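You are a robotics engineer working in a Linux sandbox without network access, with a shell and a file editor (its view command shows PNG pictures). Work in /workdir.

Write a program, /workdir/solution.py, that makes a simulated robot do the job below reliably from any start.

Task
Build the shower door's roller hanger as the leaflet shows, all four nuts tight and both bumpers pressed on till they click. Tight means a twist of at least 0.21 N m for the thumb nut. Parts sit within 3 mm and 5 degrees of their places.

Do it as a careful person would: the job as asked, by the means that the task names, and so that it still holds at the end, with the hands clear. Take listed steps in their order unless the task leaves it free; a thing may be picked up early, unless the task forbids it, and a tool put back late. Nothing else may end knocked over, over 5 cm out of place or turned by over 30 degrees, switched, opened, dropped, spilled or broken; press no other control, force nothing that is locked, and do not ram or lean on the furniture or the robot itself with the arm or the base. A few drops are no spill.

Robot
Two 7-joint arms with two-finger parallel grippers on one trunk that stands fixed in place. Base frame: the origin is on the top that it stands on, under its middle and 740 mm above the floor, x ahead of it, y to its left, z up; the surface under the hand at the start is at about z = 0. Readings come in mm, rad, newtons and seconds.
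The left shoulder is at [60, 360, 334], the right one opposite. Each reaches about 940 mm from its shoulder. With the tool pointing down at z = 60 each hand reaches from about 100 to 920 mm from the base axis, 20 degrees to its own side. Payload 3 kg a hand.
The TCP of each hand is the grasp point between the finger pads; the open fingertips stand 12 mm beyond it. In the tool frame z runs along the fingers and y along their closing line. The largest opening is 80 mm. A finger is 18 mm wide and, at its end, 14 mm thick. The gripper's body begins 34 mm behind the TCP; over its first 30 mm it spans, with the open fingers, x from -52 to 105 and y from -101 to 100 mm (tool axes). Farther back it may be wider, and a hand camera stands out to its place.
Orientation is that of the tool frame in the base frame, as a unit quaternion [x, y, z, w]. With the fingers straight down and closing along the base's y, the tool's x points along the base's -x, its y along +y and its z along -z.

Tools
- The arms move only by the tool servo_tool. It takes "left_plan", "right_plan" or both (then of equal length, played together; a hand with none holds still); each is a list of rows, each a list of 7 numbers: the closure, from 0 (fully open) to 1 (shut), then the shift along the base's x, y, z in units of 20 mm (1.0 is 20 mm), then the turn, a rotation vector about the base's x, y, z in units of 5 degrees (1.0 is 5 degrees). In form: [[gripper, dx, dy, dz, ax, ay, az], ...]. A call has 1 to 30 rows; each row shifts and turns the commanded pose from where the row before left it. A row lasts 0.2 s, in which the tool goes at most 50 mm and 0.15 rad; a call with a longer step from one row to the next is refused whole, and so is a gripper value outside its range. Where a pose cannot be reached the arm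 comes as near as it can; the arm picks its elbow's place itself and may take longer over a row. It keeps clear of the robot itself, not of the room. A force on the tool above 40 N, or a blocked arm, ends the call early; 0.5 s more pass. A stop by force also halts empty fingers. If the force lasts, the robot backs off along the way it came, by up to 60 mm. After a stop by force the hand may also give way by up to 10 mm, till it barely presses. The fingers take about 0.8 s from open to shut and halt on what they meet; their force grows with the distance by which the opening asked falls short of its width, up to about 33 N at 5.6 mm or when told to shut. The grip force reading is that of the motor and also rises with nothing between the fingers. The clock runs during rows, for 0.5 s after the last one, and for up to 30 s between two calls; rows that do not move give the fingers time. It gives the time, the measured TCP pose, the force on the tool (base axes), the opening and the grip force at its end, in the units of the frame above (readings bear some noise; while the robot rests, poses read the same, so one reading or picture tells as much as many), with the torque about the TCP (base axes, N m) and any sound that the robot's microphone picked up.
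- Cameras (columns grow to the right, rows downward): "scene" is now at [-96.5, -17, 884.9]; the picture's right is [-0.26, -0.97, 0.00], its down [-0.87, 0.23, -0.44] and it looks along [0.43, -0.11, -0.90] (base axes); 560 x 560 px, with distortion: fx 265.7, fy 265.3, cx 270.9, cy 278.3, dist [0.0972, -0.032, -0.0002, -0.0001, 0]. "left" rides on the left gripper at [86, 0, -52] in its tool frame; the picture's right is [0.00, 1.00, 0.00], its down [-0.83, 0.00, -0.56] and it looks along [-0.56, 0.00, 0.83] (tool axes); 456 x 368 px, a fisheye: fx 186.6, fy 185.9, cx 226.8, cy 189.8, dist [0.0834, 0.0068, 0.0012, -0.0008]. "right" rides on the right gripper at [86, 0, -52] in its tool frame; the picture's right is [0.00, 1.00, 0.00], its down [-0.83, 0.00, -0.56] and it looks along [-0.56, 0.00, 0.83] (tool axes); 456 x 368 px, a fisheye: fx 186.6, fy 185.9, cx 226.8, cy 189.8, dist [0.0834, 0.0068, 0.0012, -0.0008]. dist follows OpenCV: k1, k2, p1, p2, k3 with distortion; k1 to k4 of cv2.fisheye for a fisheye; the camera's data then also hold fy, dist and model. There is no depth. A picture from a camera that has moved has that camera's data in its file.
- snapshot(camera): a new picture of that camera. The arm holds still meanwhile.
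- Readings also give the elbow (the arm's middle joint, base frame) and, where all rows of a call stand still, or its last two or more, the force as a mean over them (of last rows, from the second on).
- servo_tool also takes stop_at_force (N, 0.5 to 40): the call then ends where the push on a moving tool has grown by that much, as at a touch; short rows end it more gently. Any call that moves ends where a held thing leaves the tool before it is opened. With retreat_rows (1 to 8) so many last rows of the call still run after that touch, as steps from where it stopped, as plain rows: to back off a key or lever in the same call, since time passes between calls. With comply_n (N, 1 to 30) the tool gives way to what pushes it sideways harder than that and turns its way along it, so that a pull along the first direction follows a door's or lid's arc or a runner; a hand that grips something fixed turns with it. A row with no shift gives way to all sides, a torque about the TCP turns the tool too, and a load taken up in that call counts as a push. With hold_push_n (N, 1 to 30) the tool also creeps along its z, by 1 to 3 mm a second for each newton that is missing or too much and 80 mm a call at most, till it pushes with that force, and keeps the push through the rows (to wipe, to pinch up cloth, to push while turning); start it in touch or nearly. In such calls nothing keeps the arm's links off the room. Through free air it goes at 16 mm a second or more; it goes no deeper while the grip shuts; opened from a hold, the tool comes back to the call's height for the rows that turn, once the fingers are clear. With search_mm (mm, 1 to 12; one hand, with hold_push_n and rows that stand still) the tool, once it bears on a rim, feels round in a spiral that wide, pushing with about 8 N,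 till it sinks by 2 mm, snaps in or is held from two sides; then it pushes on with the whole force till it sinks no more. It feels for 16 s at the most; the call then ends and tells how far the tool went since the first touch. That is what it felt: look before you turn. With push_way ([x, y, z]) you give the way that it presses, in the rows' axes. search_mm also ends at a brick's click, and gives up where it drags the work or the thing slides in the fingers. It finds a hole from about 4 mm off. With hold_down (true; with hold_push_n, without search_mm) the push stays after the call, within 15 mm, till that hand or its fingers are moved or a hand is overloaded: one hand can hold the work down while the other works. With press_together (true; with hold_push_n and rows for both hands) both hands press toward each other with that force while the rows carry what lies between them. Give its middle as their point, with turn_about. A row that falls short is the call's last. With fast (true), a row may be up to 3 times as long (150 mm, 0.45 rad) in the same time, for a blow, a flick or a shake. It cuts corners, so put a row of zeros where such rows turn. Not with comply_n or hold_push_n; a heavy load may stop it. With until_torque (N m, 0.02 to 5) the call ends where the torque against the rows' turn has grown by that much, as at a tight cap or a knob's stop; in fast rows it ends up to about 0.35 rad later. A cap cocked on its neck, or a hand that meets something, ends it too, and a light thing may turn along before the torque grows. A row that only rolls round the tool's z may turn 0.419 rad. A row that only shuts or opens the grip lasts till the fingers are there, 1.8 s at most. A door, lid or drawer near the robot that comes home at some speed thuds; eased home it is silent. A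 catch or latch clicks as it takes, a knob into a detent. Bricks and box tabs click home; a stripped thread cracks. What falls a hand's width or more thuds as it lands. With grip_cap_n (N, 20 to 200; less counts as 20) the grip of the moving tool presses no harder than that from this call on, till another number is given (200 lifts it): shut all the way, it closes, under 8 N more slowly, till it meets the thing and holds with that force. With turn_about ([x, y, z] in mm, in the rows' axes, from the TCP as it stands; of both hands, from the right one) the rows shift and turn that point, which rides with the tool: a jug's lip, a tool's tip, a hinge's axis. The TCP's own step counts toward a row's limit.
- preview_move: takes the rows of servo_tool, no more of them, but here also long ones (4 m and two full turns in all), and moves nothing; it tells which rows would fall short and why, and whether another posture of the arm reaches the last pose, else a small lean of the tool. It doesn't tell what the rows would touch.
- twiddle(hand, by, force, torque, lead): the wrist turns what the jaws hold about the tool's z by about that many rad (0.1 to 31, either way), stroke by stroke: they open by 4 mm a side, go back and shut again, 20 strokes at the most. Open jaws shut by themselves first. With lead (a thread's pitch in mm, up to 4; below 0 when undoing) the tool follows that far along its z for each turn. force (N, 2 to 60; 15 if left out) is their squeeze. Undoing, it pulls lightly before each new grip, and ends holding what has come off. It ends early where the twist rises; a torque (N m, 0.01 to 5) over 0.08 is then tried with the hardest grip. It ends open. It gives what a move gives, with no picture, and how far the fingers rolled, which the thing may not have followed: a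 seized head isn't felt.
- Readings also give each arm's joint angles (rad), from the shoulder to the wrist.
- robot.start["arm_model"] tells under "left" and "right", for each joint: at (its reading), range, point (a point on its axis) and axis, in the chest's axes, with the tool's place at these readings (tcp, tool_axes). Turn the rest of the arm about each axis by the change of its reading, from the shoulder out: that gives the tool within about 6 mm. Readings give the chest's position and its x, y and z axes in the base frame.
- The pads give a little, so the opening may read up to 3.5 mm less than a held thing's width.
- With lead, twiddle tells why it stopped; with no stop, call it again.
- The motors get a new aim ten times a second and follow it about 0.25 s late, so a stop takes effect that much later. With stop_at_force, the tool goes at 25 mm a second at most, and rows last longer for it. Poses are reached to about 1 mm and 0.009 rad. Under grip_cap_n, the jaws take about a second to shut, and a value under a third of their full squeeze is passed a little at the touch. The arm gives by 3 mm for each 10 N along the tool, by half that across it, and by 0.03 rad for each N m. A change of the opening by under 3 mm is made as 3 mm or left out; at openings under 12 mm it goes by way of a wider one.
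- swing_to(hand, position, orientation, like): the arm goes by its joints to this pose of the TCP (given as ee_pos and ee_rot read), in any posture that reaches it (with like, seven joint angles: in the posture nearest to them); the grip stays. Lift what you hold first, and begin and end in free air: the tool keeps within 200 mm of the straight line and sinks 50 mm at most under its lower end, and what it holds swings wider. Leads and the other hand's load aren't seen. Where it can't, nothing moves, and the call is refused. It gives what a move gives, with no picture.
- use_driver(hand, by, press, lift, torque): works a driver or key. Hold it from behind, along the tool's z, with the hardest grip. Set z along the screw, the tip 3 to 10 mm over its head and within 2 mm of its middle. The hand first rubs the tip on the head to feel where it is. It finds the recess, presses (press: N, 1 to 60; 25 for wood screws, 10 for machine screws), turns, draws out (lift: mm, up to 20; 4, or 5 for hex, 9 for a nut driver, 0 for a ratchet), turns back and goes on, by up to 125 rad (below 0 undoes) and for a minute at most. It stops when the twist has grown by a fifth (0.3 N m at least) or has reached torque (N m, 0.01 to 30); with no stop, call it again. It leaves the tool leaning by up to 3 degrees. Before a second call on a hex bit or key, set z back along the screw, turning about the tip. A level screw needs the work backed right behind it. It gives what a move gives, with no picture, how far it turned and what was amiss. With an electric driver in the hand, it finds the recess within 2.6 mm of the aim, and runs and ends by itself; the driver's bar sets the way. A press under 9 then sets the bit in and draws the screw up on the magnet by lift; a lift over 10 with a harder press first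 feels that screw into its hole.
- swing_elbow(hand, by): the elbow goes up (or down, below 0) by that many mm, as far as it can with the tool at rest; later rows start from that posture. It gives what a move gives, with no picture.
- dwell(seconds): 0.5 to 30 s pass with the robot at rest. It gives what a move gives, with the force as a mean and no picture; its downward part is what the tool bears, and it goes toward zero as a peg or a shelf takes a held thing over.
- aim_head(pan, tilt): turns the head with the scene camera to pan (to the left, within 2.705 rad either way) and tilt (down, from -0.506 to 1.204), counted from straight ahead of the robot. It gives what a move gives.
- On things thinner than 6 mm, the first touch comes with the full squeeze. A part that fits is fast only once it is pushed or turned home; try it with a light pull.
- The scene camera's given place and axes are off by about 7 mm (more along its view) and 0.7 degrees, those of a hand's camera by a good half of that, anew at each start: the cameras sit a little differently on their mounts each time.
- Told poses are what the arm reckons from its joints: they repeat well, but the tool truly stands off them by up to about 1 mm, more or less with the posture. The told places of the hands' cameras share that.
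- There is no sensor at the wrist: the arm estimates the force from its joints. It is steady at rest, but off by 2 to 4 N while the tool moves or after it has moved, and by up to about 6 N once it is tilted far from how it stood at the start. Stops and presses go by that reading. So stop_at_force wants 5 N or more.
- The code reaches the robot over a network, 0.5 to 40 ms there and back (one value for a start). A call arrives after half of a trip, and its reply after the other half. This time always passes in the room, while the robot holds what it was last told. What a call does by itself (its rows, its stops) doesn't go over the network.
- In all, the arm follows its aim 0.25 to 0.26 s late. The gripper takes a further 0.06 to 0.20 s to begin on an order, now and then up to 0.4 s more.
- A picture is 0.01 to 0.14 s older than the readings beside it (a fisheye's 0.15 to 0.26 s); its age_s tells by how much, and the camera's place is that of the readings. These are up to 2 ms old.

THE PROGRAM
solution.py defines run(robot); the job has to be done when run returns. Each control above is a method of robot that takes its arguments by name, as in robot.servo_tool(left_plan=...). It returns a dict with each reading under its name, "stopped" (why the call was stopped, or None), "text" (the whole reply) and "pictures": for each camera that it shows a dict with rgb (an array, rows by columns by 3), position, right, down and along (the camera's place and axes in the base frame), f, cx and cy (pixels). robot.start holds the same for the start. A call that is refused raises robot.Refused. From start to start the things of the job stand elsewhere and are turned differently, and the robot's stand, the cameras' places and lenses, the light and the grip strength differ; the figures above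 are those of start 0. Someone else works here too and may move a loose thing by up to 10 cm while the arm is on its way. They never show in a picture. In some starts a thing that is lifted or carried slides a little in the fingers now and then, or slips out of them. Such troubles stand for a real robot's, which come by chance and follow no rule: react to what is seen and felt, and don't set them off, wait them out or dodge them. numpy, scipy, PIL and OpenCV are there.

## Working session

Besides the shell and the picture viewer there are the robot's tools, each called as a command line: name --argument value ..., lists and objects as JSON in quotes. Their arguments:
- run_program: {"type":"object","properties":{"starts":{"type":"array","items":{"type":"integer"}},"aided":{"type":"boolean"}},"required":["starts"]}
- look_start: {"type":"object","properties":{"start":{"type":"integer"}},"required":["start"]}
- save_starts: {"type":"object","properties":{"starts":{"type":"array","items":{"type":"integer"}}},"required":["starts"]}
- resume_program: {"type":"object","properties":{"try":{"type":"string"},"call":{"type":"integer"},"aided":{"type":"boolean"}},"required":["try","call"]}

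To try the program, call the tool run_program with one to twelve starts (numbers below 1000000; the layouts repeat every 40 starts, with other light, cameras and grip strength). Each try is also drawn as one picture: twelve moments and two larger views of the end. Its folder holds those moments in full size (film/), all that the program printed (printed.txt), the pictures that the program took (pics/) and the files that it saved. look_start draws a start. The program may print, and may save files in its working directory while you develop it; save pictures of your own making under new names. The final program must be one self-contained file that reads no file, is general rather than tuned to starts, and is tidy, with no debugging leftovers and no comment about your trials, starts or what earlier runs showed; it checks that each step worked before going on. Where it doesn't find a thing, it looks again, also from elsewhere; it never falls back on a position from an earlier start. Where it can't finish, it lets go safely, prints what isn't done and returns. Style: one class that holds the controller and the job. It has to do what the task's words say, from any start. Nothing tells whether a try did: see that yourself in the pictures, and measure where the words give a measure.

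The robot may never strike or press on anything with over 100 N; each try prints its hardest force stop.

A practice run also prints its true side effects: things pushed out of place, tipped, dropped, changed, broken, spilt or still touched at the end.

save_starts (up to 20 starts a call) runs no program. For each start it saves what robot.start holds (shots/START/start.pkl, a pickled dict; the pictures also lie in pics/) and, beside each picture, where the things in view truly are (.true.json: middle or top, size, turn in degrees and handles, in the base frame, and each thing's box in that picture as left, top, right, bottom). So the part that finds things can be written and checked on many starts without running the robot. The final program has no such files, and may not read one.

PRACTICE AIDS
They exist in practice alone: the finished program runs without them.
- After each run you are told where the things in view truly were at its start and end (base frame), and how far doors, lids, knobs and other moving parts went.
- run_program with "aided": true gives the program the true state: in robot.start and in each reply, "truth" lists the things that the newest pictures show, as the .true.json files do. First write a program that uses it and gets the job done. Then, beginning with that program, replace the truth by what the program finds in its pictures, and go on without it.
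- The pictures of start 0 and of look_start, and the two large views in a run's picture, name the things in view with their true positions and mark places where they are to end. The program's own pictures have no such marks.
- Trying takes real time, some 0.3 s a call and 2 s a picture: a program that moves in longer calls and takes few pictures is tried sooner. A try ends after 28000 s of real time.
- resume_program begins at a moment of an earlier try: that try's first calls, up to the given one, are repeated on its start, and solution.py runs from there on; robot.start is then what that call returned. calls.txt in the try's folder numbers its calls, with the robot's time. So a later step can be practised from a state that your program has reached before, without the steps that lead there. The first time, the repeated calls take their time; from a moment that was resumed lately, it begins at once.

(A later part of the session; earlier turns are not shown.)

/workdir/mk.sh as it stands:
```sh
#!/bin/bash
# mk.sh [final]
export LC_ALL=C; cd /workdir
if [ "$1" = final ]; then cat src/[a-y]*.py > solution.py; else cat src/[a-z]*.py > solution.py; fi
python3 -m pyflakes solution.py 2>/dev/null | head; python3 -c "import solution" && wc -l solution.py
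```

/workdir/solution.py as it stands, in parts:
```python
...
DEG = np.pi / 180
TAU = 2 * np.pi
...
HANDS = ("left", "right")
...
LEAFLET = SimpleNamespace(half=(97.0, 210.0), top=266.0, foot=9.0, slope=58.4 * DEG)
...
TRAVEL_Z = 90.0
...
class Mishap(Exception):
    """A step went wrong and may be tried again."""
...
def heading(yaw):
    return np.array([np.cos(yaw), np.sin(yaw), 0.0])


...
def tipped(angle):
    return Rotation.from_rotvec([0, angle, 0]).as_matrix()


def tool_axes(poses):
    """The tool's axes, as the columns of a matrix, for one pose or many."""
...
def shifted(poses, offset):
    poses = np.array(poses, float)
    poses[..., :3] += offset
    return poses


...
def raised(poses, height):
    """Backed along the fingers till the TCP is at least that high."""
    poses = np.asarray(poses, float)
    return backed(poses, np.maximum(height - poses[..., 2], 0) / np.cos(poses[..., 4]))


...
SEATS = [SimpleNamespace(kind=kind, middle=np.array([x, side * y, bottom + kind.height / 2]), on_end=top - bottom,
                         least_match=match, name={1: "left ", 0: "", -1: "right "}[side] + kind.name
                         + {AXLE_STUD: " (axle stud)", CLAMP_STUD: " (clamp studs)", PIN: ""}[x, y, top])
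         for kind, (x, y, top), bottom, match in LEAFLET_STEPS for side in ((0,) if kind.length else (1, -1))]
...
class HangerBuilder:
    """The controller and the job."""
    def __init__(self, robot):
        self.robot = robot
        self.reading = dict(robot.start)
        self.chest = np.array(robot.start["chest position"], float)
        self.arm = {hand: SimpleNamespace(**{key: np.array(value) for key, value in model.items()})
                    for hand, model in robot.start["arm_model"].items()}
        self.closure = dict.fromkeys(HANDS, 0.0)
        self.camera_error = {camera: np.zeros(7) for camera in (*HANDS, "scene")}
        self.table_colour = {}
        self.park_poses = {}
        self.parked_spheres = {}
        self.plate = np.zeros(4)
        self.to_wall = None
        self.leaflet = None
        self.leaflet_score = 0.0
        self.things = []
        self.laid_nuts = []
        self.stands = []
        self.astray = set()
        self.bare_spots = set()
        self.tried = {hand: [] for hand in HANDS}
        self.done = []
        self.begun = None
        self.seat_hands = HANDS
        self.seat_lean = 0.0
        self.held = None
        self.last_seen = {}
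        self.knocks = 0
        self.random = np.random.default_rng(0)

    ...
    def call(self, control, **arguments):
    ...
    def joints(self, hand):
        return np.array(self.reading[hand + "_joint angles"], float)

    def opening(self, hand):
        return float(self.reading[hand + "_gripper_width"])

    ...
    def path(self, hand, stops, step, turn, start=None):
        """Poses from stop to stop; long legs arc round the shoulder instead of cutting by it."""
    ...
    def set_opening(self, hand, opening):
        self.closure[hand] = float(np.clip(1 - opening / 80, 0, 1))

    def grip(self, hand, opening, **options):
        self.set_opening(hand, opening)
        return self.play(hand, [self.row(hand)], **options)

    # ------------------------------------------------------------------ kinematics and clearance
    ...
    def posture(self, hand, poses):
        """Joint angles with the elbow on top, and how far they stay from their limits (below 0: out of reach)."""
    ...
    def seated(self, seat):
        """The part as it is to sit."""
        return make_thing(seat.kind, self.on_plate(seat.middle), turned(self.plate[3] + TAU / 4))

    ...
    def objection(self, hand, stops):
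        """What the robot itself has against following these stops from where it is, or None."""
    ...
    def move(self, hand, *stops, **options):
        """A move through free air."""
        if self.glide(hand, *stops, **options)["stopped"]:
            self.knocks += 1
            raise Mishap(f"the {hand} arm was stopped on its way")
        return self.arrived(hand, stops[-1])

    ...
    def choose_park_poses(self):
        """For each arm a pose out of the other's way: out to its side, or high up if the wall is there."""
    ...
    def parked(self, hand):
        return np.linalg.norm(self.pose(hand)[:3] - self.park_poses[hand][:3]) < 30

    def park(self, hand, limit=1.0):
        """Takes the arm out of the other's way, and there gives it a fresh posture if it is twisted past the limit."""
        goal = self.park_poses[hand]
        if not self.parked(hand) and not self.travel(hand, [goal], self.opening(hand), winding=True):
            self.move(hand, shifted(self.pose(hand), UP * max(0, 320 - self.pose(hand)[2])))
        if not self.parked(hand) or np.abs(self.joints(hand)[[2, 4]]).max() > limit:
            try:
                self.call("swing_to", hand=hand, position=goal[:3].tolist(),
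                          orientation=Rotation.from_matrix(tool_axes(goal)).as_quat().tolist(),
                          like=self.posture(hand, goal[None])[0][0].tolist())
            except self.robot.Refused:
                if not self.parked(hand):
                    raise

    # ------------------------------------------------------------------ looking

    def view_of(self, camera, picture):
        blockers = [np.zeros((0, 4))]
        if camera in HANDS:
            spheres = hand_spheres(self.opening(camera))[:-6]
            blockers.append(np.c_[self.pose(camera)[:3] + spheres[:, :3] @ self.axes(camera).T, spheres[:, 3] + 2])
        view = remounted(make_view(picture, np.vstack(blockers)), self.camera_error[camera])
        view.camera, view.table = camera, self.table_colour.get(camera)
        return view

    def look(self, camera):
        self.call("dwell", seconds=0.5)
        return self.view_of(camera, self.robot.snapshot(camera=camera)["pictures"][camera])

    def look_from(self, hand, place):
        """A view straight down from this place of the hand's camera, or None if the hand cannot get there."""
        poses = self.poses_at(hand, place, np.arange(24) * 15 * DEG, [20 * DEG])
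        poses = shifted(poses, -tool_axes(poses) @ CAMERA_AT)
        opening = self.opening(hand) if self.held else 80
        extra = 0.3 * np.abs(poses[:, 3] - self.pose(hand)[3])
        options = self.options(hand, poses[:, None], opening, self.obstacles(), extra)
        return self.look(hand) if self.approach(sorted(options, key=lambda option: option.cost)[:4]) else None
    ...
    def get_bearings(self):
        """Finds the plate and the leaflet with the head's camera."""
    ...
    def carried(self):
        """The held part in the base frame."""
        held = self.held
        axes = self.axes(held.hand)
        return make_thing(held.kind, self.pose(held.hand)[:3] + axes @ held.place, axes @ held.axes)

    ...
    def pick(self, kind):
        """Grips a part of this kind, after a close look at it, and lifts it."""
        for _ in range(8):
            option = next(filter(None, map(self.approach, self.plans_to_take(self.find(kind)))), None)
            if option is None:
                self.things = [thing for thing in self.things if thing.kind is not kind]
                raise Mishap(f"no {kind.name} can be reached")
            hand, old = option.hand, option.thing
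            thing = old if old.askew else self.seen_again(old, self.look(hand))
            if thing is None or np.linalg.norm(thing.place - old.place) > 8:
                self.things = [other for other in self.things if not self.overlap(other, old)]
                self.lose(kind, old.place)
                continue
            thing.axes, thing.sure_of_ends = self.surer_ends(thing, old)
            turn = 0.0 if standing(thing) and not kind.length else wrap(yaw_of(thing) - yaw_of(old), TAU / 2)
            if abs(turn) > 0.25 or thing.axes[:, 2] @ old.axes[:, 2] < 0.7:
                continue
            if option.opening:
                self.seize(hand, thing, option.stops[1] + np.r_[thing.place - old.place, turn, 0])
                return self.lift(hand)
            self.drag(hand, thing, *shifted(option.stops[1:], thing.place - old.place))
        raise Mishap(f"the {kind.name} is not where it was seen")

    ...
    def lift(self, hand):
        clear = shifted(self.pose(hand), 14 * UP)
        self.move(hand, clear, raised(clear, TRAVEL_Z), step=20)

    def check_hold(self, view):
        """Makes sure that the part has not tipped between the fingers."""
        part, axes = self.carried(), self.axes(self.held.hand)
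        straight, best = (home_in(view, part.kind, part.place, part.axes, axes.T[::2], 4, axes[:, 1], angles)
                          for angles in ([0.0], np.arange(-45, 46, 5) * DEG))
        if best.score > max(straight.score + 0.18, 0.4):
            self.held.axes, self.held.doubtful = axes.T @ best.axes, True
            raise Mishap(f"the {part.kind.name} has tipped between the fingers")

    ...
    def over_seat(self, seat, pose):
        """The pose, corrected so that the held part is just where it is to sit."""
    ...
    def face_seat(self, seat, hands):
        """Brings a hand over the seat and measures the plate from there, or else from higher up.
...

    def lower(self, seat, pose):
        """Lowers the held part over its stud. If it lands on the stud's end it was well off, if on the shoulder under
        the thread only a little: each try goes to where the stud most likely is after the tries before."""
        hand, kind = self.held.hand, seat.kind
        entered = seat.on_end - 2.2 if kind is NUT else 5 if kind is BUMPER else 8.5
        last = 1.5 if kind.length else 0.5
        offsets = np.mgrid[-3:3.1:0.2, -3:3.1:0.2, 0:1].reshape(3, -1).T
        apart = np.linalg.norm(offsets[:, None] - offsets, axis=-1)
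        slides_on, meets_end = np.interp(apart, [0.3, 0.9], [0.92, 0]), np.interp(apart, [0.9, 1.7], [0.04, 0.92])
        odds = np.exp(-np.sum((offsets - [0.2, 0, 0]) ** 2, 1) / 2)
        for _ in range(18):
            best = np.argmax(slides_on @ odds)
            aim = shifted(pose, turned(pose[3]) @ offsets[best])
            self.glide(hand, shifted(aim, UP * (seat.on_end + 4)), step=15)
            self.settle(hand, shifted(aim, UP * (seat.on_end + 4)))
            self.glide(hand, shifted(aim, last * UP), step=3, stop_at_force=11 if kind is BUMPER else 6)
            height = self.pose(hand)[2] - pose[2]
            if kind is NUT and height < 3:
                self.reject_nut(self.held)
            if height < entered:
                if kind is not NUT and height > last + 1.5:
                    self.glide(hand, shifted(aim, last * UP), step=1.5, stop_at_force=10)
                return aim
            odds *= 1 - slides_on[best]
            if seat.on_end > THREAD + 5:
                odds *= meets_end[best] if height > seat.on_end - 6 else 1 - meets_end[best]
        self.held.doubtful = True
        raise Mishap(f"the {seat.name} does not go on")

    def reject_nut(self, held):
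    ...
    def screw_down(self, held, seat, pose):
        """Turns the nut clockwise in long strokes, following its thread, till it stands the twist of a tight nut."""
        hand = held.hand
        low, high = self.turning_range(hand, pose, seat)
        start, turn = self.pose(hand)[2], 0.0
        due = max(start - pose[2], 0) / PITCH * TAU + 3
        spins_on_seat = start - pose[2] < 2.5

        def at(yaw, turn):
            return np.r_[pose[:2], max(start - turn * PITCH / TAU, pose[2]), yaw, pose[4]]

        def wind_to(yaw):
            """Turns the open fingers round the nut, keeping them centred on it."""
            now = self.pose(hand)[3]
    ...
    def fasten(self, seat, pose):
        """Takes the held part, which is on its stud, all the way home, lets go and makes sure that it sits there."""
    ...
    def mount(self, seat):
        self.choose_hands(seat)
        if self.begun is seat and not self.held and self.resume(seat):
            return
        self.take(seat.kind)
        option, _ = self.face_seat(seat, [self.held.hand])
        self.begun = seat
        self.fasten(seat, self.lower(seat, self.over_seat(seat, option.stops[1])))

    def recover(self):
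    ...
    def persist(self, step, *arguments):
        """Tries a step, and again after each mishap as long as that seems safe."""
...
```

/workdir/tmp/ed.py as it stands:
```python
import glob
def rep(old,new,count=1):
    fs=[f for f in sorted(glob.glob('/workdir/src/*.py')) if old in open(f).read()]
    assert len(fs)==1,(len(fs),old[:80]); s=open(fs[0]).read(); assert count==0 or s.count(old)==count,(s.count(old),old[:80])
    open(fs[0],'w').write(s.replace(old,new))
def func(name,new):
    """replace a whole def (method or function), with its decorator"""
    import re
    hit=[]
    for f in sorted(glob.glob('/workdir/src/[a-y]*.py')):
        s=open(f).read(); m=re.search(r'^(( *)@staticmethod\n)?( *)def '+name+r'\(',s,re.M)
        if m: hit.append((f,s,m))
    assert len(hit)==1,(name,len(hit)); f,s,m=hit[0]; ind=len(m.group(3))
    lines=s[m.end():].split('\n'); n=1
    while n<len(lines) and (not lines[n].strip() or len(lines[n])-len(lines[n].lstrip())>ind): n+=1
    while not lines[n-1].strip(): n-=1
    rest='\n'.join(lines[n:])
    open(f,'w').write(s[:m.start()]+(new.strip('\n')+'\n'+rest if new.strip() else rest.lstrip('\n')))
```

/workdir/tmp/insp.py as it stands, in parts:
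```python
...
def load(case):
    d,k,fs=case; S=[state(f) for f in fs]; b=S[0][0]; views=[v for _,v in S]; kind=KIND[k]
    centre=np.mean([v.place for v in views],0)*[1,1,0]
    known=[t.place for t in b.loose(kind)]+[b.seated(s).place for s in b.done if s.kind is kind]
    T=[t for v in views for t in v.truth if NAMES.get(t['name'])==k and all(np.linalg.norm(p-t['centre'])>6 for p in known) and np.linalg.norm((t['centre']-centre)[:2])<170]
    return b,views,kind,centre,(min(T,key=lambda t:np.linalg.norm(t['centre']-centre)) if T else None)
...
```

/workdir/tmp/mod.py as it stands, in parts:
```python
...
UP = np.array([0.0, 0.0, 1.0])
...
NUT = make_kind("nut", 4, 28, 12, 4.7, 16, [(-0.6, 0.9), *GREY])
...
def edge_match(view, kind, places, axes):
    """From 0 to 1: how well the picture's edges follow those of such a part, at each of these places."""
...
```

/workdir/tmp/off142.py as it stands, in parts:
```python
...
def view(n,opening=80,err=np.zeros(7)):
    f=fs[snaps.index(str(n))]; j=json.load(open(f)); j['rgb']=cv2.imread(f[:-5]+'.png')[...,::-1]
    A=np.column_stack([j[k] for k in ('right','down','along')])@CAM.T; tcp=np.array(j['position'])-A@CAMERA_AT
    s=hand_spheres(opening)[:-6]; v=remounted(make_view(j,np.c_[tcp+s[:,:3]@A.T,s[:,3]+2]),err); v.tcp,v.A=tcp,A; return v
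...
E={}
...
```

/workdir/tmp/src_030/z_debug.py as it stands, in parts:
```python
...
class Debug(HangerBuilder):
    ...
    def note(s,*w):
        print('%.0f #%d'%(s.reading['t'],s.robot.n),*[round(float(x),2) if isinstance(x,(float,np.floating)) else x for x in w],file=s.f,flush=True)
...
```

```bash
cd /workdir && python3 - <<'EOF'
import glob,re,numpy as np,collections
H=collections.defaultdict(list); N=collections.defaultdict(list)
for f in sorted(glob.glob('runs/02[3-9]*/log.txt')):
    n=0;k=None
    for l in open(f):
        m=re.search(r' lower (?:left |right )?(\w+).* (\S+) (\S+) (\S+) (\d+)$',l)
        if m: k=m[1]; H[k].append(float(m[4])); n+=1
        elif n and ('on stud' in l or 'stroke' in l or 'push' in l or 'MISHAP' in l): N[k].append(n); n=0
for k in H:
    print(k,sorted(collections.Counter(np.floor(H[k]).astype(int).tolist()).items())); print('    tries',sorted(collections.Counter(N[k]).items()))
EOF
grep -A12 "v102" runs/029_start109/log.txt | cut -c1-200 | head -20
cat >> tmp/off142.py <<'EOF'
for h,n in [('L',260),('L',331),('L',443),('R',604)]:
    v=view(n,28,E[h]); zs=np.arange(-2,12.1,0.5); S=edge_match(v,NUT,v.tcp+v.A[:,2]*10-zs[:,None]*UP,np.eye(3)); print(n,zs[S.argmax()],S)
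EOF
python3 tmp/off142.py | tail -4
```

```text
bush [(-1, 8), (0, 70), (1, 29), (2, 3), (5, 1), (12, 1), (14, 1), (17, 2), (19, 1), (20, 11), (21, 6), (25, 1), (26, 1), (33, 1), (34, 10), (35, 10), (36, 2)]
    tries [(1, 89), (2, 9), (3, 6), (4, 4), (5, 2), (7, 1)]
roller [(-1, 10), (0, 84), (1, 15), (4, 1), (14, 3), (16, 1)]
    tries [(1, 106), (2, 4)]
washer [(-1, 7), (0, 85), (1, 15), (13, 11), (14, 17), (15, 2)]
    tries [(1, 88), (2, 12), (3, 4), (4, 2), (5, 1)]
nut [(0, 1), (1, 1), (5, 1), (6, 56), (7, 140), (8, 9), (9, 6), (10, 5), (11, 1)]
    tries [(1, 195), (2, 8), (3, 3)]
gasket [(0, 3), (1, 43), (2, 3), (3, 1), (5, 1), (16, 9), (17, 3), (18, 1), (24, 1), (29, 3), (30, 7), (31, 5), (32, 4)]
    tries [(1, 36), (2, 7), (3, 4), (4, 3), (10, 1)]
sleeve [(-1, 10), (0, 73), (1, 15), (2, 2), (3, 1), (4, 1), (9, 1), (10, 1), (11, 28), (12, 6), (14, 1), (15, 1), (16, 1), (17, 2), (18, 2), (23, 2), (24, 12), (25, 28), (26, 14)]
    tries [(1, 72), (2, 8), (3, 7), (4, 7), (5, 4), (6, 1), (7, 2), (9, 1), (15, 1)]
clamp [(0, 4), (1, 35), (2, 8), (3, 1), (4, 2), (16, 1)]
    tries [(1, 49), (2, 1)]
bumper [(0, 37), (1, 54), (2, 4), (6, 6), (7, 12), (8, 11), (9, 4), (10, 1)]
    tries [(1, 73), (2, 13), (3, 6), (4, 3)]
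1273 #852   v102 face_seat in hand: truth-belief (tool) [ 0.69 -0.67  2.3 ] tilt 1
1273 #852 hold 0.23 0.33
1279 #857 lower left bumper 0.2 0.0 9.64 10
1284 #862 lower left bumper -0.6 0.4 10.64 10
1288 #867 lower left bumper 1.0 -0.4 9.14 10
1294 #872 lower left bumper 0.6 0.8 2.84 10
1295 #874 SOUND ['heard: snap']
1297 #874 push 25 -1.56 snap
1300 #878 on stud left bumper 0.68 [0.  0.8 2. ] 1.0
1300 #878 ===== right bumper
1316 #885   v104 map [420. -78. 152.] gas0 cla0 rol0 was0 bus0 sle0 nut0 bum2 cpu 0.88
1316 #885 seize right bumper [420.82 -74.16   8.38] axis [-0.42  0.91 -0.05] score 0.69 yaw/lean [114.96  42.  ] 
1323 #891   width 15.2 [-6.72 -0.    4.45] -0.17
260 0.5 [ 0.04  0.08  0.14  0.25  0.35  0.39  0.33  0.24  0.15  0.09  0.03 -0.01 -0.03 -0.02  0.    0.02  0.03  0.05  0.05  0.05  0.06  0.07  0.06  0.04  0.01  0.01  0.04  0.07  0.1 ]
331 4.0 [ 0.08  0.09  0.09  0.08  0.07  0.06  0.09  0.13  0.19  0.24  0.31  0.37  0.37  0.32  0.23  0.16  0.11  0.06  0.01 -0.01 -0.01  0.01  0.02  0.03  0.05  0.06  0.07  0.07  0.08]
443 4.0 [0.08 0.06 0.04 0.04 0.03 0.03 0.03 0.05 0.07 0.14 0.29 0.46 0.52 0.44 0.34 0.24 0.17 0.09 0.05 0.01 0.01 0.02 0.03 0.05 0.05 0.05 0.06 0.05 0.05]
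604 1.0 [ 0.05  0.08  0.1   0.17  0.27  0.4   0.46  0.41  0.31  0.22  0.13  0.06  0.   -0.03 -0.02 -0.    0.03  0.07  0.08  0.09  0.08  0.08  0.07  0.06  0.06  0.07  0.07  0.08  0.09]
```

```bash
cd /workdir && diff -r src tmp/src_030 && cmp solution.py tmp/final_030.py; cat > tmp/e43.py <<'EOF'
import sys; sys.path.insert(0,'tmp')
from ed import *
rep('''        """Makes sure that the part has not tipped between the fingers."""
        part, axes = self.carried(), self.axes(self.held.hand)
''','''        """Measures how far the part has slid down between the fingers, and makes sure that it has not tipped."""
        part, axes = self.carried(), self.axes(self.held.hand)
        slides = np.arange(0, 10.1, 0.5)
        scores = edge_match(view, part.kind, part.place - slides[:, None] * UP, part.axes)
        if scores.max() > max(scores[0] + 0.06, 0.27):
            self.held.place = self.held.place - slides[scores.argmax()] * UP @ axes
            part = self.carried()
''')
rep('''        start, turn = self.pose(hand)[2], 0.0
''','''        too_high = pose[2] - (self.seated(seat).place[2] - NUT.height / 2 + NUT.grip)
        start, pose, turn = self.pose(hand)[2] - too_high, shifted(pose, -too_high * UP), 0.0
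''')
rep('''    def lower(self, seat, pose):
        """Lowers the held part over its stud. If it lands on the stud's end it was well off, if on the shoulder under
        the thread only a little: each try goes to where the stud most likely is after the tries before."""''',
'''    def lower(self, seat, pose, tries):
        """Lowers the held part over its stud and returns the pose that let it on, or None. If it lands on the stud's
        end it was well off, if on the shoulder under the thread only a little: each try goes to where the stud most
        likely is after the tries before."""''')
rep('for _ in range(18):','for _ in range(tries):')
rep('''        self.held.doubtful = True
        raise Mishap(f"the {seat.name} does not go on")
''','''        self.lift(hand)
        return None
''')
rep('''        option, _ = self.face_seat(seat, [self.held.hand])
        self.begun = seat
        self.fasten(seat, self.lower(seat, self.over_seat(seat, option.stops[1])))
''','''        for tries in (7, 18):
            option, _ = self.face_seat(seat, [self.held.hand])
            self.begun = seat
            pose = self.lower(seat, self.over_seat(seat, option.stops[1]), tries)
            if pose is not None:
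                return self.fasten(seat, pose)
        self.held.doubtful = True
        raise Mishap(f"the {seat.name} does not go on")
''')
EOF
python3 tmp/e43.py && cd tmp && python3 - <<'EOF'
import pickle,numpy as np
np.set_printoptions(suppress=True,precision=2)
R=pickle.load(open('slide.pkl','rb'))
for r in R:
    s=r['S'][6,6:27]
    hit=s.max()>max(s[0]+0.06,0.27)
    if hit or r['e'][2]>1.9: print(r['f'],r['kind'],r['e'],r['tilt'],'->',hit and s.argmax()/2,round(s[0],2),round(s.max(),2))
EOF
```

```text
023_start2/v042 washer [-1.33 -0.59  0.5 ] 1 -> 1.0 0.19 0.36
023_start22/v031 washer [1.95 0.   0.3 ] 1 -> 1.0 0.19 0.36
023_start38/v073 nut [ 1.92 -0.16  0.1 ] 0 -> 0.5 0.4 0.53
023_start6/v044 gasket [ 0.19 -0.45  1.3 ] 0 -> 1.5 0.39 0.49
023_start8/v047 gasket [0.81 0.01 3.1 ] 1 -> 2.5 0.29 0.54
024_start13/v044 gasket [-0.82  0.26  1.3 ] 1 -> 1.5 0.41 0.62
024_start15/v031 washer [0.69 0.48 0.6 ] 1 -> 0.5 0.29 0.36
024_start17/v027 washer [ 1.12 -0.19  0.2 ] 1 -> 0.5 0.31 0.38
024_start17/v030 washer [ 0.52 -0.21 -0.6 ] 0 -> 0.5 0.3 0.37
024_start22/v116 nut [0.19 0.22 1.  ] 1 -> 0.5 0.47 0.56
024_start27/v027 bush [1.39 0.27 1.7 ] 0 -> 1.5 0.22 0.46
024_start27/v036 washer [ 0.38 -0.41  0.39] 1 -> 0.5 0.23 0.34
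024_start27/v062 clamp bar [1.46 0.53 4.2 ] 0 -> 4.0 0.14 0.51
025_start13/v058 nut [ 1.44 -0.2   0.4 ] 0 -> 0.5 0.32 0.39
025_start18/v037 nut [ 1.48 -0.02  0.1 ] 0 -> 0.5 0.46 0.6
025_start32/v050 sleeve [ 0.15 -0.4   2.  ] 0 -> 1.5 0.23 0.4
025_start32/v053 clamp bar [ 0.16 -0.53  3.  ] 1 -> 2.0 0.22 0.51
026_start7/v036 roller [1.16 0.42 0.5 ] 180 -> 0.5 0.31 0.38
026_start7/v094 gasket [-0.24  0.22  1.2 ] 0 -> 1.0 0.48 0.56
026_start7/v120 clamp bar [ 0.  -0.5  1.3] 0 -> 1.0 0.48 0.55
027_start3/v057 washer [-0.84 -0.09  0.11] 1 -> 0.5 0.25 0.32
027_start3/v101 nut [-0.43  0.62  1.11] 0 -> 1.0 0.32 0.6
027_start3/v138 clamp bar [-0.46 -0.2   4.7 ] 0 -> 4.5 0.2 0.42
027_start34/v136 gasket [-0.77 -0.16  2.2 ] 8 -> 7.0 0.23 0.35
027_start7/v026 bush [ 0.47 -0.15  3.29] 0 -> 2.5 0.13 0.35
027_start7/v057 roller [ 0.55  0.99 -0.5 ] 0 -> 1.0 0.33 0.41
027_start7/v108 gasket [-0.74  0.13  0.7 ] 1 -> 1.0 0.48 0.55
029_start109/v102 bumper [ 0.69 -0.67  2.3 ] 1 -> False 0.15 0.18
029_start114/v063 clamp bar [1.   0.61 3.59] 1 -> 4.0 0.09 0.37
029_start94/v031 washer [ 0.08  0.61 -0.5 ] 0 -> 1.0 0.24 0.34
```

```bash
cd /workdir && sed -n 1420,1445p runs/030_start142/calls.txt | tr '\n' ';'; python3 - <<'EOF'
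import pickle,glob
f=sorted(glob.glob('/workdir/runs/025_start22/v*.pkl'))[-1]; d=pickle.load(open(f,'rb')); print(d['plate'],d['leaflet'])
s=pickle.load(open('/workdir/shots/22/start.pkl','rb')); print(s['arm_model']['left']['range'])
EOF
```

```text
1420 1764.5 s preview_move;1421 1766.9 s servo_tool;1422 1767.9 s dwell;1423 1767.9 s snapshot;1424 1768.8 s preview_move;1425 1775.5 s servo_tool;1426 1776.2 s servo_tool;1427 1777.2 s dwell;1428 1777.2 s snapshot;1429 1785.1 s preview_move;1430 1785.1 s preview_move;1431 1785.2 s preview_move;1432 1785.2 s preview_move;1433 1785.2 s preview_move;1434 1785.3 s preview_move;1435 1787.6 s servo_tool;1436 1789.5 s preview_move;1437 1789.5 s preview_move;1438 1789.6 s preview_move;1439 1789.6 s preview_move;1440 1789.6 s preview_move;1441 1789.7 s preview_move;1442 1790.4 s servo_tool;1443 1792.5 s preview_move;1444 1792.5 s preview_move;1445 1792.6 s preview_move;[197.50105178  14.01660104  -0.39353679  -0.78169317] [377.75069178 -97.7889929   -0.7585795 ]
[[-2.86234, 2.86234], [-1.72788, 1.72788], [-2.86234, 2.86234], [0.10472, 3.03687], [-2.86234, 2.86234], [-0.57596, 3.12414], [-3.64774, 2.07694]]
```

```bash
cd /workdir && python3 - <<'EOF'
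import sys; sys.path.insert(0,'tmp')
from ed import *
rep('''        if scores.max() > max(scores[0] + 0.06, 0.27):
            self.held.place = self.held.place - slides[scores.argmax()] * UP @ axes
''','''        slide = slides[scores.argmax()]
        if slide > 1 and scores.max() > max(scores[0] + 0.06, 0.27):
            self.held.place = self.held.place - slide * UP @ axes
''')
EOF
cat src/[a-x]*.py > solution.py && cat >> solution.py <<'EOF'


np.set_printoptions(suppress=True,precision=2,linewidth=200)
def run(robot):
    b=HangerBuilder(robot); h='left'; f=open('log.txt','w')
    def log(*w): print(*w,file=f,flush=True)
    b.plate=np.array([196,18,0,-48*DEG]); b.leaflet=np.array([377.75,-97.79,-0.7586]); b.to_wall=heading(-45*DEG)[:2]
    b.done=SEATS[:13]; b.choose_park_poses(); goal=b.park_poses[h]
    def state(): log('pose',b.pose(h),'q',b.joints(h),'model q',b.posture(h,b.pose(h)[None]),'elbow',b.reading[h+'_elbow'],'right',b.pose('right'))
    def routes():
        for w in (False,True):
            for r in islice(b.routes(h,goal,80,w),4): log(w,np.array(r).round(1).tolist(),'\n    ->',(b.objection(h,r) or 'OK')[:600])
    log(b.park_poses); state(); routes()
    r=b.call('swing_elbow',hand=h,by=200); state(); routes()
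    r=b.call('swing_elbow',hand=h,by=-60); state(); routes()
EOF
python3 -c "import solution"
```

```text
(no output)
```

resume_program --try "030_start142" --call 1428 --aided true

```text
start 142: the program ran to its end; ended at 1778 s after 26 calls; force stops 1, the hardest at 40 N; side effects: none; picture: runs/032_start142/film.png
truly, at the start (base frame, mm): gasket strip middle [98.0, -182.0, 14.0], turned -130.0 degrees; clamp bar middle [152.0, -227.0, 15.0], turned -130.0 degrees; axle bush middle [612.0, 268.0, 10.0], turned 26.0 degrees; door roller middle [505.0, 149.0, 8.0], turned -68.0 degrees; thick washer middle [438.0, 52.0, 21.0], turned -127.0 degrees; pane sleeve middle [454.0, 331.0, 5.0], turned 65.0 degrees; axle bush middle [182.0, 165.0, 10.0], turned -111.0 degrees; door roller middle [323.0, 138.0, 8.0], turned 118.0 degrees; thick washer middle [402.0, 4.0, 21.0], turned -127.0 degrees; pane sleeve middle [271.0, 365.0, 5.0], turned 144.0 degrees; thumb nut middle [6.0, -188.0, 6.0], turned -13.0 degrees; thumb nut middle [-12.0, -95.0, 6.0], turned -12.0 degrees; end bumper middle [29.0, -141.0, 9.0], turned 83.0 degrees; thumb nut middle [288.0, -76.0, 6.0], turned -129.0 degrees; thumb nut middle [-112.0, 60.0, 6.0], turned -105.0 degrees; end bumper middle [11.0, 142.0, 9.0], turned -126.0 degrees
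truly, at the end (base frame, mm): gasket strip middle [173.0, 42.0, 10.0], turned -138.0 degrees; clamp bar middle [152.0, -227.0, 15.0], turned -130.0 degrees; door roller middle [264.0, 46.0, 19.0], turned -87.0 degrees; pane sleeve middle [454.0, 331.0, 5.0], turned 65.0 degrees; door roller middle [161.0, -47.0, 19.0], turned 160.0 degrees; pane sleeve middle [140.0, 12.0, 17.0], turned 166.0 degrees; thumb nut middle [6.0, -188.0, 6.0], turned -13.0 degrees; thumb nut middle [359.0, 160.0, 6.0], turned -22.0 degrees; end bumper middle [27.0, -140.0, 9.0], turned 152.0 degrees; thumb nut middle [265.0, 46.0, 39.0], turned 180.0 degrees; thumb nut middle [161.0, -48.0, 39.0], turned 49.0 degrees; end bumper middle [11.0, 142.0, 9.0], turned -126.0 degrees; hanger plate middle [195.0, 18.0, 22.0], turned -138.0 degrees; plate rest middle [125.0, -205.0, 6.0], turned -130.0 degrees
```

```bash
cd /workdir; ./mk.sh final; cut -c1-520 runs/032_start142/log.txt
```

```text
1885 solution.py
{'left': array([ 60.1 , 840.1 , 300.  ,   1.57,   0.  ]), 'right': array([ 210.1 , -100.09,  620.  ,    1.05,    0.  ])}
pose [-107.4    98.6   112.3    -3.4     0.34] q [ 1.   -0.68  1.58  2.87  0.72  0.65 -1.57] model q (array([[ 2.29, -0.12, -0.08,  2.89, -0.61,  0.6 , -0.64]]), array([0.15])) elbow [-117.2, 482.0, 580.1] right [ 276.2  -139.4   775.1     0.95   -0.1 ]
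False [[-113.5, 100.2, 130.0, -3.4, 0.3], [-64.0, 166.4, 450.0, -2.1, 0.0], [60.1, 590.1, 450.0, 1.6, 0.0], [60.1, 840.1, 300.0, 1.6, 0.0], [60.1, 840.1, 300.0, 1.6, 0.0]] 
    -> OK
False [[-113.5, 100.2, 130.0, -3.4, 0.3], [-64.0, 166.4, 450.0, -2.1, 0.0], [60.1, 590.1, 450.0, 1.6, 0.0], [60.1, 840.1, 300.0, 1.6, 0.0], [60.1, 840.1, 300.0, 1.6, 0.0]] 
    -> OK
False [[-113.5, 100.2, 130.0, -3.4, 0.3], [-64.0, 166.4, 450.0, -2.1, 0.0], [60.1, 590.1, 450.0, 1.6, 0.0], [60.1, 840.1, 450.0, 1.6, 0.0], [60.1, 840.1, 300.0, 1.6, 0.0]] 
    -> OK
False [[-165.5, 114.2, 280.0, -3.4, 0.3], [-64.0, 166.4, 450.0, -2.1, 0.0], [60.1, 590.1, 450.0, 1.6, 0.0], [60.1, 840.1, 300.0, 1.6, 0.0], [60.1, 840.1, 300.0, 1.6, 0.0]] 
    -> OK
True [[-113.5, 100.2, 130.0, -3.4, 0.3], [-64.0, 166.4, 450.0, -2.1, 0.0], [60.1, 590.1, 450.0, 1.6, 0.0], [60.1, 840.1, 300.0, 1.6, 0.0], [60.1, 840.1, 300.0, 1.6, 0.0]] 
    -> OK
True [[-113.5, 100.2, 130.0, -3.4, 0.3], [-64.0, 166.4, 450.0, -2.1, 0.0], [60.1, 590.1, 450.0, 1.6, 0.0], [60.1, 840.1, 300.0, 1.6, 0.0], [60.1, 840.1, 300.0, 1.6, 0.0]] 
    -> OK
True [[-113.5, 100.2, 130.0, -3.4, 0.3], [-64.0, 166.4, 450.0, -2.1, 0.0], [60.1, 590.1, 450.0, 1.6, 0.0], [60.1, 840.1, 450.0, 1.6, 0.0], [60.1, 840.1, 300.0, 1.6, 0.0]] 
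    -> OK
True [[-165.5, 114.2, 280.0, -3.4, 0.3], [-64.0, 166.4, 450.0, -2.1, 0.0], [60.1, 590.1, 450.0, 1.6, 0.0], [60.1, 840.1, 300.0, 1.6, 0.0], [60.1, 840.1, 300.0, 1.6, 0.0]] 
    -> OK
pose [-107.3    98.5   112.2    -3.4     0.34] q [ 1.47 -0.18  0.8   2.9  -0.37  0.54 -0.81] model q (array([[ 2.29, -0.12, -0.08,  2.89, -0.61,  0.6 , -0.64]]), array([0.15])) elbow [1.1, 353.0, 655.0] right [ 276.2  -139.4   775.      0.95   -0.1 ]
False [[-113.5, 100.2, 130.0, -3.4, 0.3], [-63.9, 166.4, 450.0, -2.1, 0.0], [60.1, 590.1, 450.0, 1.6, 0.0], [60.1, 840.1, 300.0, 1.6, 0.0], [60.1, 840.1, 300.0, 1.6, 0.0]] 
    -> OK
False [[-113.5, 100.2, 130.0, -3.4, 0.3], [-63.9, 166.4, 450.0, -2.1, 0.0], [60.1, 590.1, 450.0, 1.6, 0.0], [60.1, 840.1, 300.0, 1.6, 0.0], [60.1, 840.1, 300.0, 1.6, 0.0]] 
    -> OK
False [[-113.5, 100.2, 130.0, -3.4, 0.3], [-63.9, 166.4, 450.0, -2.1, 0.0], [60.1, 590.1, 450.0, 1.6, 0.0], [60.1, 840.1, 450.0, 1.6, 0.0], [60.1, 840.1, 300.0, 1.6, 0.0]] 
    -> OK
False [[-165.4, 114.1, 280.0, -3.4, 0.3], [-63.9, 166.4, 450.0, -2.1, 0.0], [60.1, 590.1, 450.0, 1.6, 0.0], [60.1, 840.1, 300.0, 1.6, 0.0], [60.1, 840.1, 300.0, 1.6, 0.0]] 
    -> OK
True [[-113.5, 100.2, 130.0, -3.4, 0.3], [-63.9, 166.4, 450.0, -2.1, 0.0], [60.1, 590.1, 450.0, 1.6, 0.0], [60.1, 840.1, 300.0, 1.6, 0.0], [60.1, 840.1, 300.0, 1.6, 0.0]] 
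    -> OK
True [[-113.5, 100.2, 130.0, -3.4, 0.3], [-63.9, 166.4, 450.0, -2.1, 0.0], [60.1, 590.1, 450.0, 1.6, 0.0], [60.1, 840.1, 300.0, 1.6, 0.0], [60.1, 840.1, 300.0, 1.6, 0.0]] 
    -> OK
True [[-113.5, 100.2, 130.0, -3.4, 0.3], [-63.9, 166.4, 450.0, -2.1, 0.0], [60.1, 590.1, 450.0, 1.6, 0.0], [60.1, 840.1, 450.0, 1.6, 0.0], [60.1, 840.1, 300.0, 1.6, 0.0]] 
    -> OK
True [[-165.4, 114.1, 280.0, -3.4, 0.3], [-63.9, 166.4, 450.0, -2.1, 0.0], [60.1, 590.1, 450.0, 1.6, 0.0], [60.1, 840.1, 300.0, 1.6, 0.0], [60.1, 840.1, 300.0, 1.6, 0.0]] 
    -> OK
pose [-107.4    98.8   112.     -3.4     0.34] q [ 1.01 -0.59  1.54  2.89  0.59  0.59 -1.48] model q (array([[ 2.29, -0.12, -0.08,  2.89, -0.61,  0.6 , -0.64]]), array([0.15])) elbow [-101.9, 462.9, 597.9] right [ 276.2  -139.3   775.1     0.95   -0.1 ]
False [[-113.6, 100.5, 130.0, -3.4, 0.3], [-64.0, 166.5, 450.0, -2.1, 0.0], [60.1, 590.1, 450.0, 1.6, 0.0], [60.1, 840.1, 300.0, 1.6, 0.0], [60.1, 840.1, 300.0, 1.6, 0.0]] 
    -> OK
False [[-113.6, 100.5, 130.0, -3.4, 0.3], [-64.0, 166.5, 450.0, -2.1, 0.0], [60.1, 590.1, 450.0, 1.6, 0.0], [60.1, 840.1, 300.0, 1.6, 0.0], [60.1, 840.1, 300.0, 1.6, 0.0]] 
    -> OK
False [[-113.6, 100.5, 130.0, -3.4, 0.3], [-64.0, 166.5, 450.0, -2.1, 0.0], [60.1, 590.1, 450.0, 1.6, 0.0], [60.1, 840.1, 450.0, 1.6, 0.0], [60.1, 840.1, 300.0, 1.6, 0.0]] 
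    -> OK
False [[-165.6, 114.4, 280.0, -3.4, 0.3], [-64.0, 166.5, 450.0, -2.1, 0.0], [60.1, 590.1, 450.0, 1.6, 0.0], [60.1, 840.1, 300.0, 1.6, 0.0], [60.1, 840.1, 300.0, 1.6, 0.0]] 
    -> OK
True [[-113.6, 100.5, 130.0, -3.4, 0.3], [-64.0, 166.5, 450.0, -2.1, 0.0], [60.1, 590.1, 450.0, 1.6, 0.0], [60.1, 840.1, 300.0, 1.6, 0.0], [60.1, 840.1, 300.0, 1.6, 0.0]] 
    -> OK
True [[-113.6, 100.5, 130.0, -3.4, 0.3], [-64.0, 166.5, 450.0, -2.1, 0.0], [60.1, 590.1, 450.0, 1.6, 0.0], [60.1, 840.1, 300.0, 1.6, 0.0], [60.1, 840.1, 300.0, 1.6, 0.0]] 
    -> OK
True [[-113.6, 100.5, 130.0, -3.4, 0.3], [-64.0, 166.5, 450.0, -2.1, 0.0], [60.1, 590.1, 450.0, 1.6, 0.0], [60.1, 840.1, 450.0, 1.6, 0.0], [60.1, 840.1, 300.0, 1.6, 0.0]] 
    -> OK
True [[-165.6, 114.4, 280.0, -3.4, 0.3], [-64.0, 166.5, 450.0, -2.1, 0.0], [60.1, 590.1, 450.0, 1.6, 0.0], [60.1, 840.1, 300.0, 1.6, 0.0], [60.1, 840.1, 300.0, 1.6, 0.0]] 
    -> OK
```

```bash
cd /workdir && cat > tmp/e44.py <<'EOF'
import sys; sys.path.insert(0,'tmp')
from ed import *
func('park','''    def park(self, hand, limit=1.0):
        """Takes the arm out of the other's way, and there gives it a fresh posture if it is twisted past the limit."""
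        if not self.parked(hand):
            self.go_home(hand)
        if np.abs(self.joints(hand)[[2, 4]]).max() > limit:
            self.swing_home(hand)
        self.ways_back[hand].clear()

    def go_home(self, hand):
        """Takes the arm to its park pose. If it finds no way there it lifts its elbow, then tries by its joints
        from higher up, and then goes back along the way it came to try again from there."""
        home = [self.park_poses[hand]]
        for way_back in [[], *self.ways_back[hand][::-1]]:
            if way_back:
                self.move(hand, *way_back, step=25.0)
            if self.travel(hand, home, self.opening(hand), winding=True):
                return
            self.call("swing_elbow", hand=hand, by=200)
            if self.travel(hand, home, self.opening(hand), winding=True):
                return
            self.move(hand, shifted(self.pose(hand), UP * max(0, 320 - self.pose(hand)[2])))
            if self.swing_home(hand):
                return
        raise Mishap(f"the {hand} arm finds no way back")

    def swing_home(self, hand):
        """Takes the arm to its park pose by its joints, elbow on top; tells whether the robot agreed to."""
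        home = self.park_poses[hand]
        try:
            self.call("swing_to", hand=hand, position=home[:3].tolist(),
                      orientation=Rotation.from_matrix(tool_axes(home)).as_quat().tolist(),
                      like=self.posture(hand, home[None])[0][0].tolist())
        except self.robot.Refused:
            return False
        return True
''')
rep('''                    self.set_opening(hand, opening)
                return self.move(hand, *route''','''                    self.set_opening(hand, opening)
                self.ways_back[hand].append(list(raised([*route[::-1], self.pose(hand)], TRAVEL_Z)))
                return self.move(hand, *route''')
rep('''        self.done = []
''','''        self.ways_back = {hand: [] for hand in HANDS}
        self.done = []
''')
EOF
python3 tmp/e44.py && ./mk.sh && sed -n '/def park(/,/def view_of/p' solution.py | tail -22 && cat >> solution.py <<'EOF'


class Stress(Debug):
    fail=0
    def look(s,c): return s.real(c) if s.seeing else True
    def travel(s,h,stops,*a,**k):
        if s.fail and stops[0] is s.park_poses[h]: s.note('  forced fail'); return False
        return super().travel(h,stops,*a,**k)
    def swing_home(s,h):
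        if s.fail: s.fail-=1; s.note('  forced refusal'); return False
        return super().swing_home(h)
    def build(s):
        s.real=super().look; s.seeing=True
        for hand in HANDS: s.move(hand, raised(s.pose(hand), LEAFLET.top + 70))
        s.get_bearings(); s.choose_park_poses(); s.persist(s.calibrate,'left'); s.persist(s.survey,'left',s.plate[:3],lambda:False,260,True,2); s.seeing=False
        n=0
        while s.reading['t']<750:
            h=HANDS[int(s.rng.random()<0.3)]; side=1 if h=='left' else -1; n+=1
            c=np.array([s.rng.uniform(-60,80),side*s.rng.uniform(-20,140),190]); got=0
            try:
                for b in s.rng.uniform(0,TAU)+np.array([0,120,240,60,180,300])*DEG:
                    if got<3 and s.look_from(h,c+80*heading(b)): got+=1
                s.note('AT',h,got,s.pose(h),s.joints(h)); s.fail=2*(n%4==2) if len(s.ways_back[h])>1 else 0; t=s.reading['t']
                s.park(h); s.note('PARKED',s.parked(h),s.reading['t']-t); s.fail=0
            except Mishap as e: s.note('MISHAP',e); print(e); s.fail=0
        print(n,'rounds')
Debug0=Debug
def run(robot):
    b=Stress(robot); b.build()
EOF
python3 -c "import solution"
```

```text
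1993 solution.py
            self.call("swing_elbow", hand=hand, by=200)
            if self.travel(hand, home, self.opening(hand), winding=True):
                return
            self.move(hand, shifted(self.pose(hand), UP * max(0, 320 - self.pose(hand)[2])))
            if self.swing_home(hand):
                return
        raise Mishap(f"the {hand} arm finds no way back")

    def swing_home(self, hand):
        """Takes the arm to its park pose by its joints, elbow on top; tells whether the robot agreed to."""
        home = self.park_poses[hand]
        try:
            self.call("swing_to", hand=hand, position=home[:3].tolist(),
                      orientation=Rotation.from_matrix(tool_axes(home)).as_quat().tolist(),
                      like=self.posture(hand, home[None])[0][0].tolist())
        except self.robot.Refused:
            return False
        return True

    # ------------------------------------------------------------------ looking

    def view_of(self, camera, picture):
```

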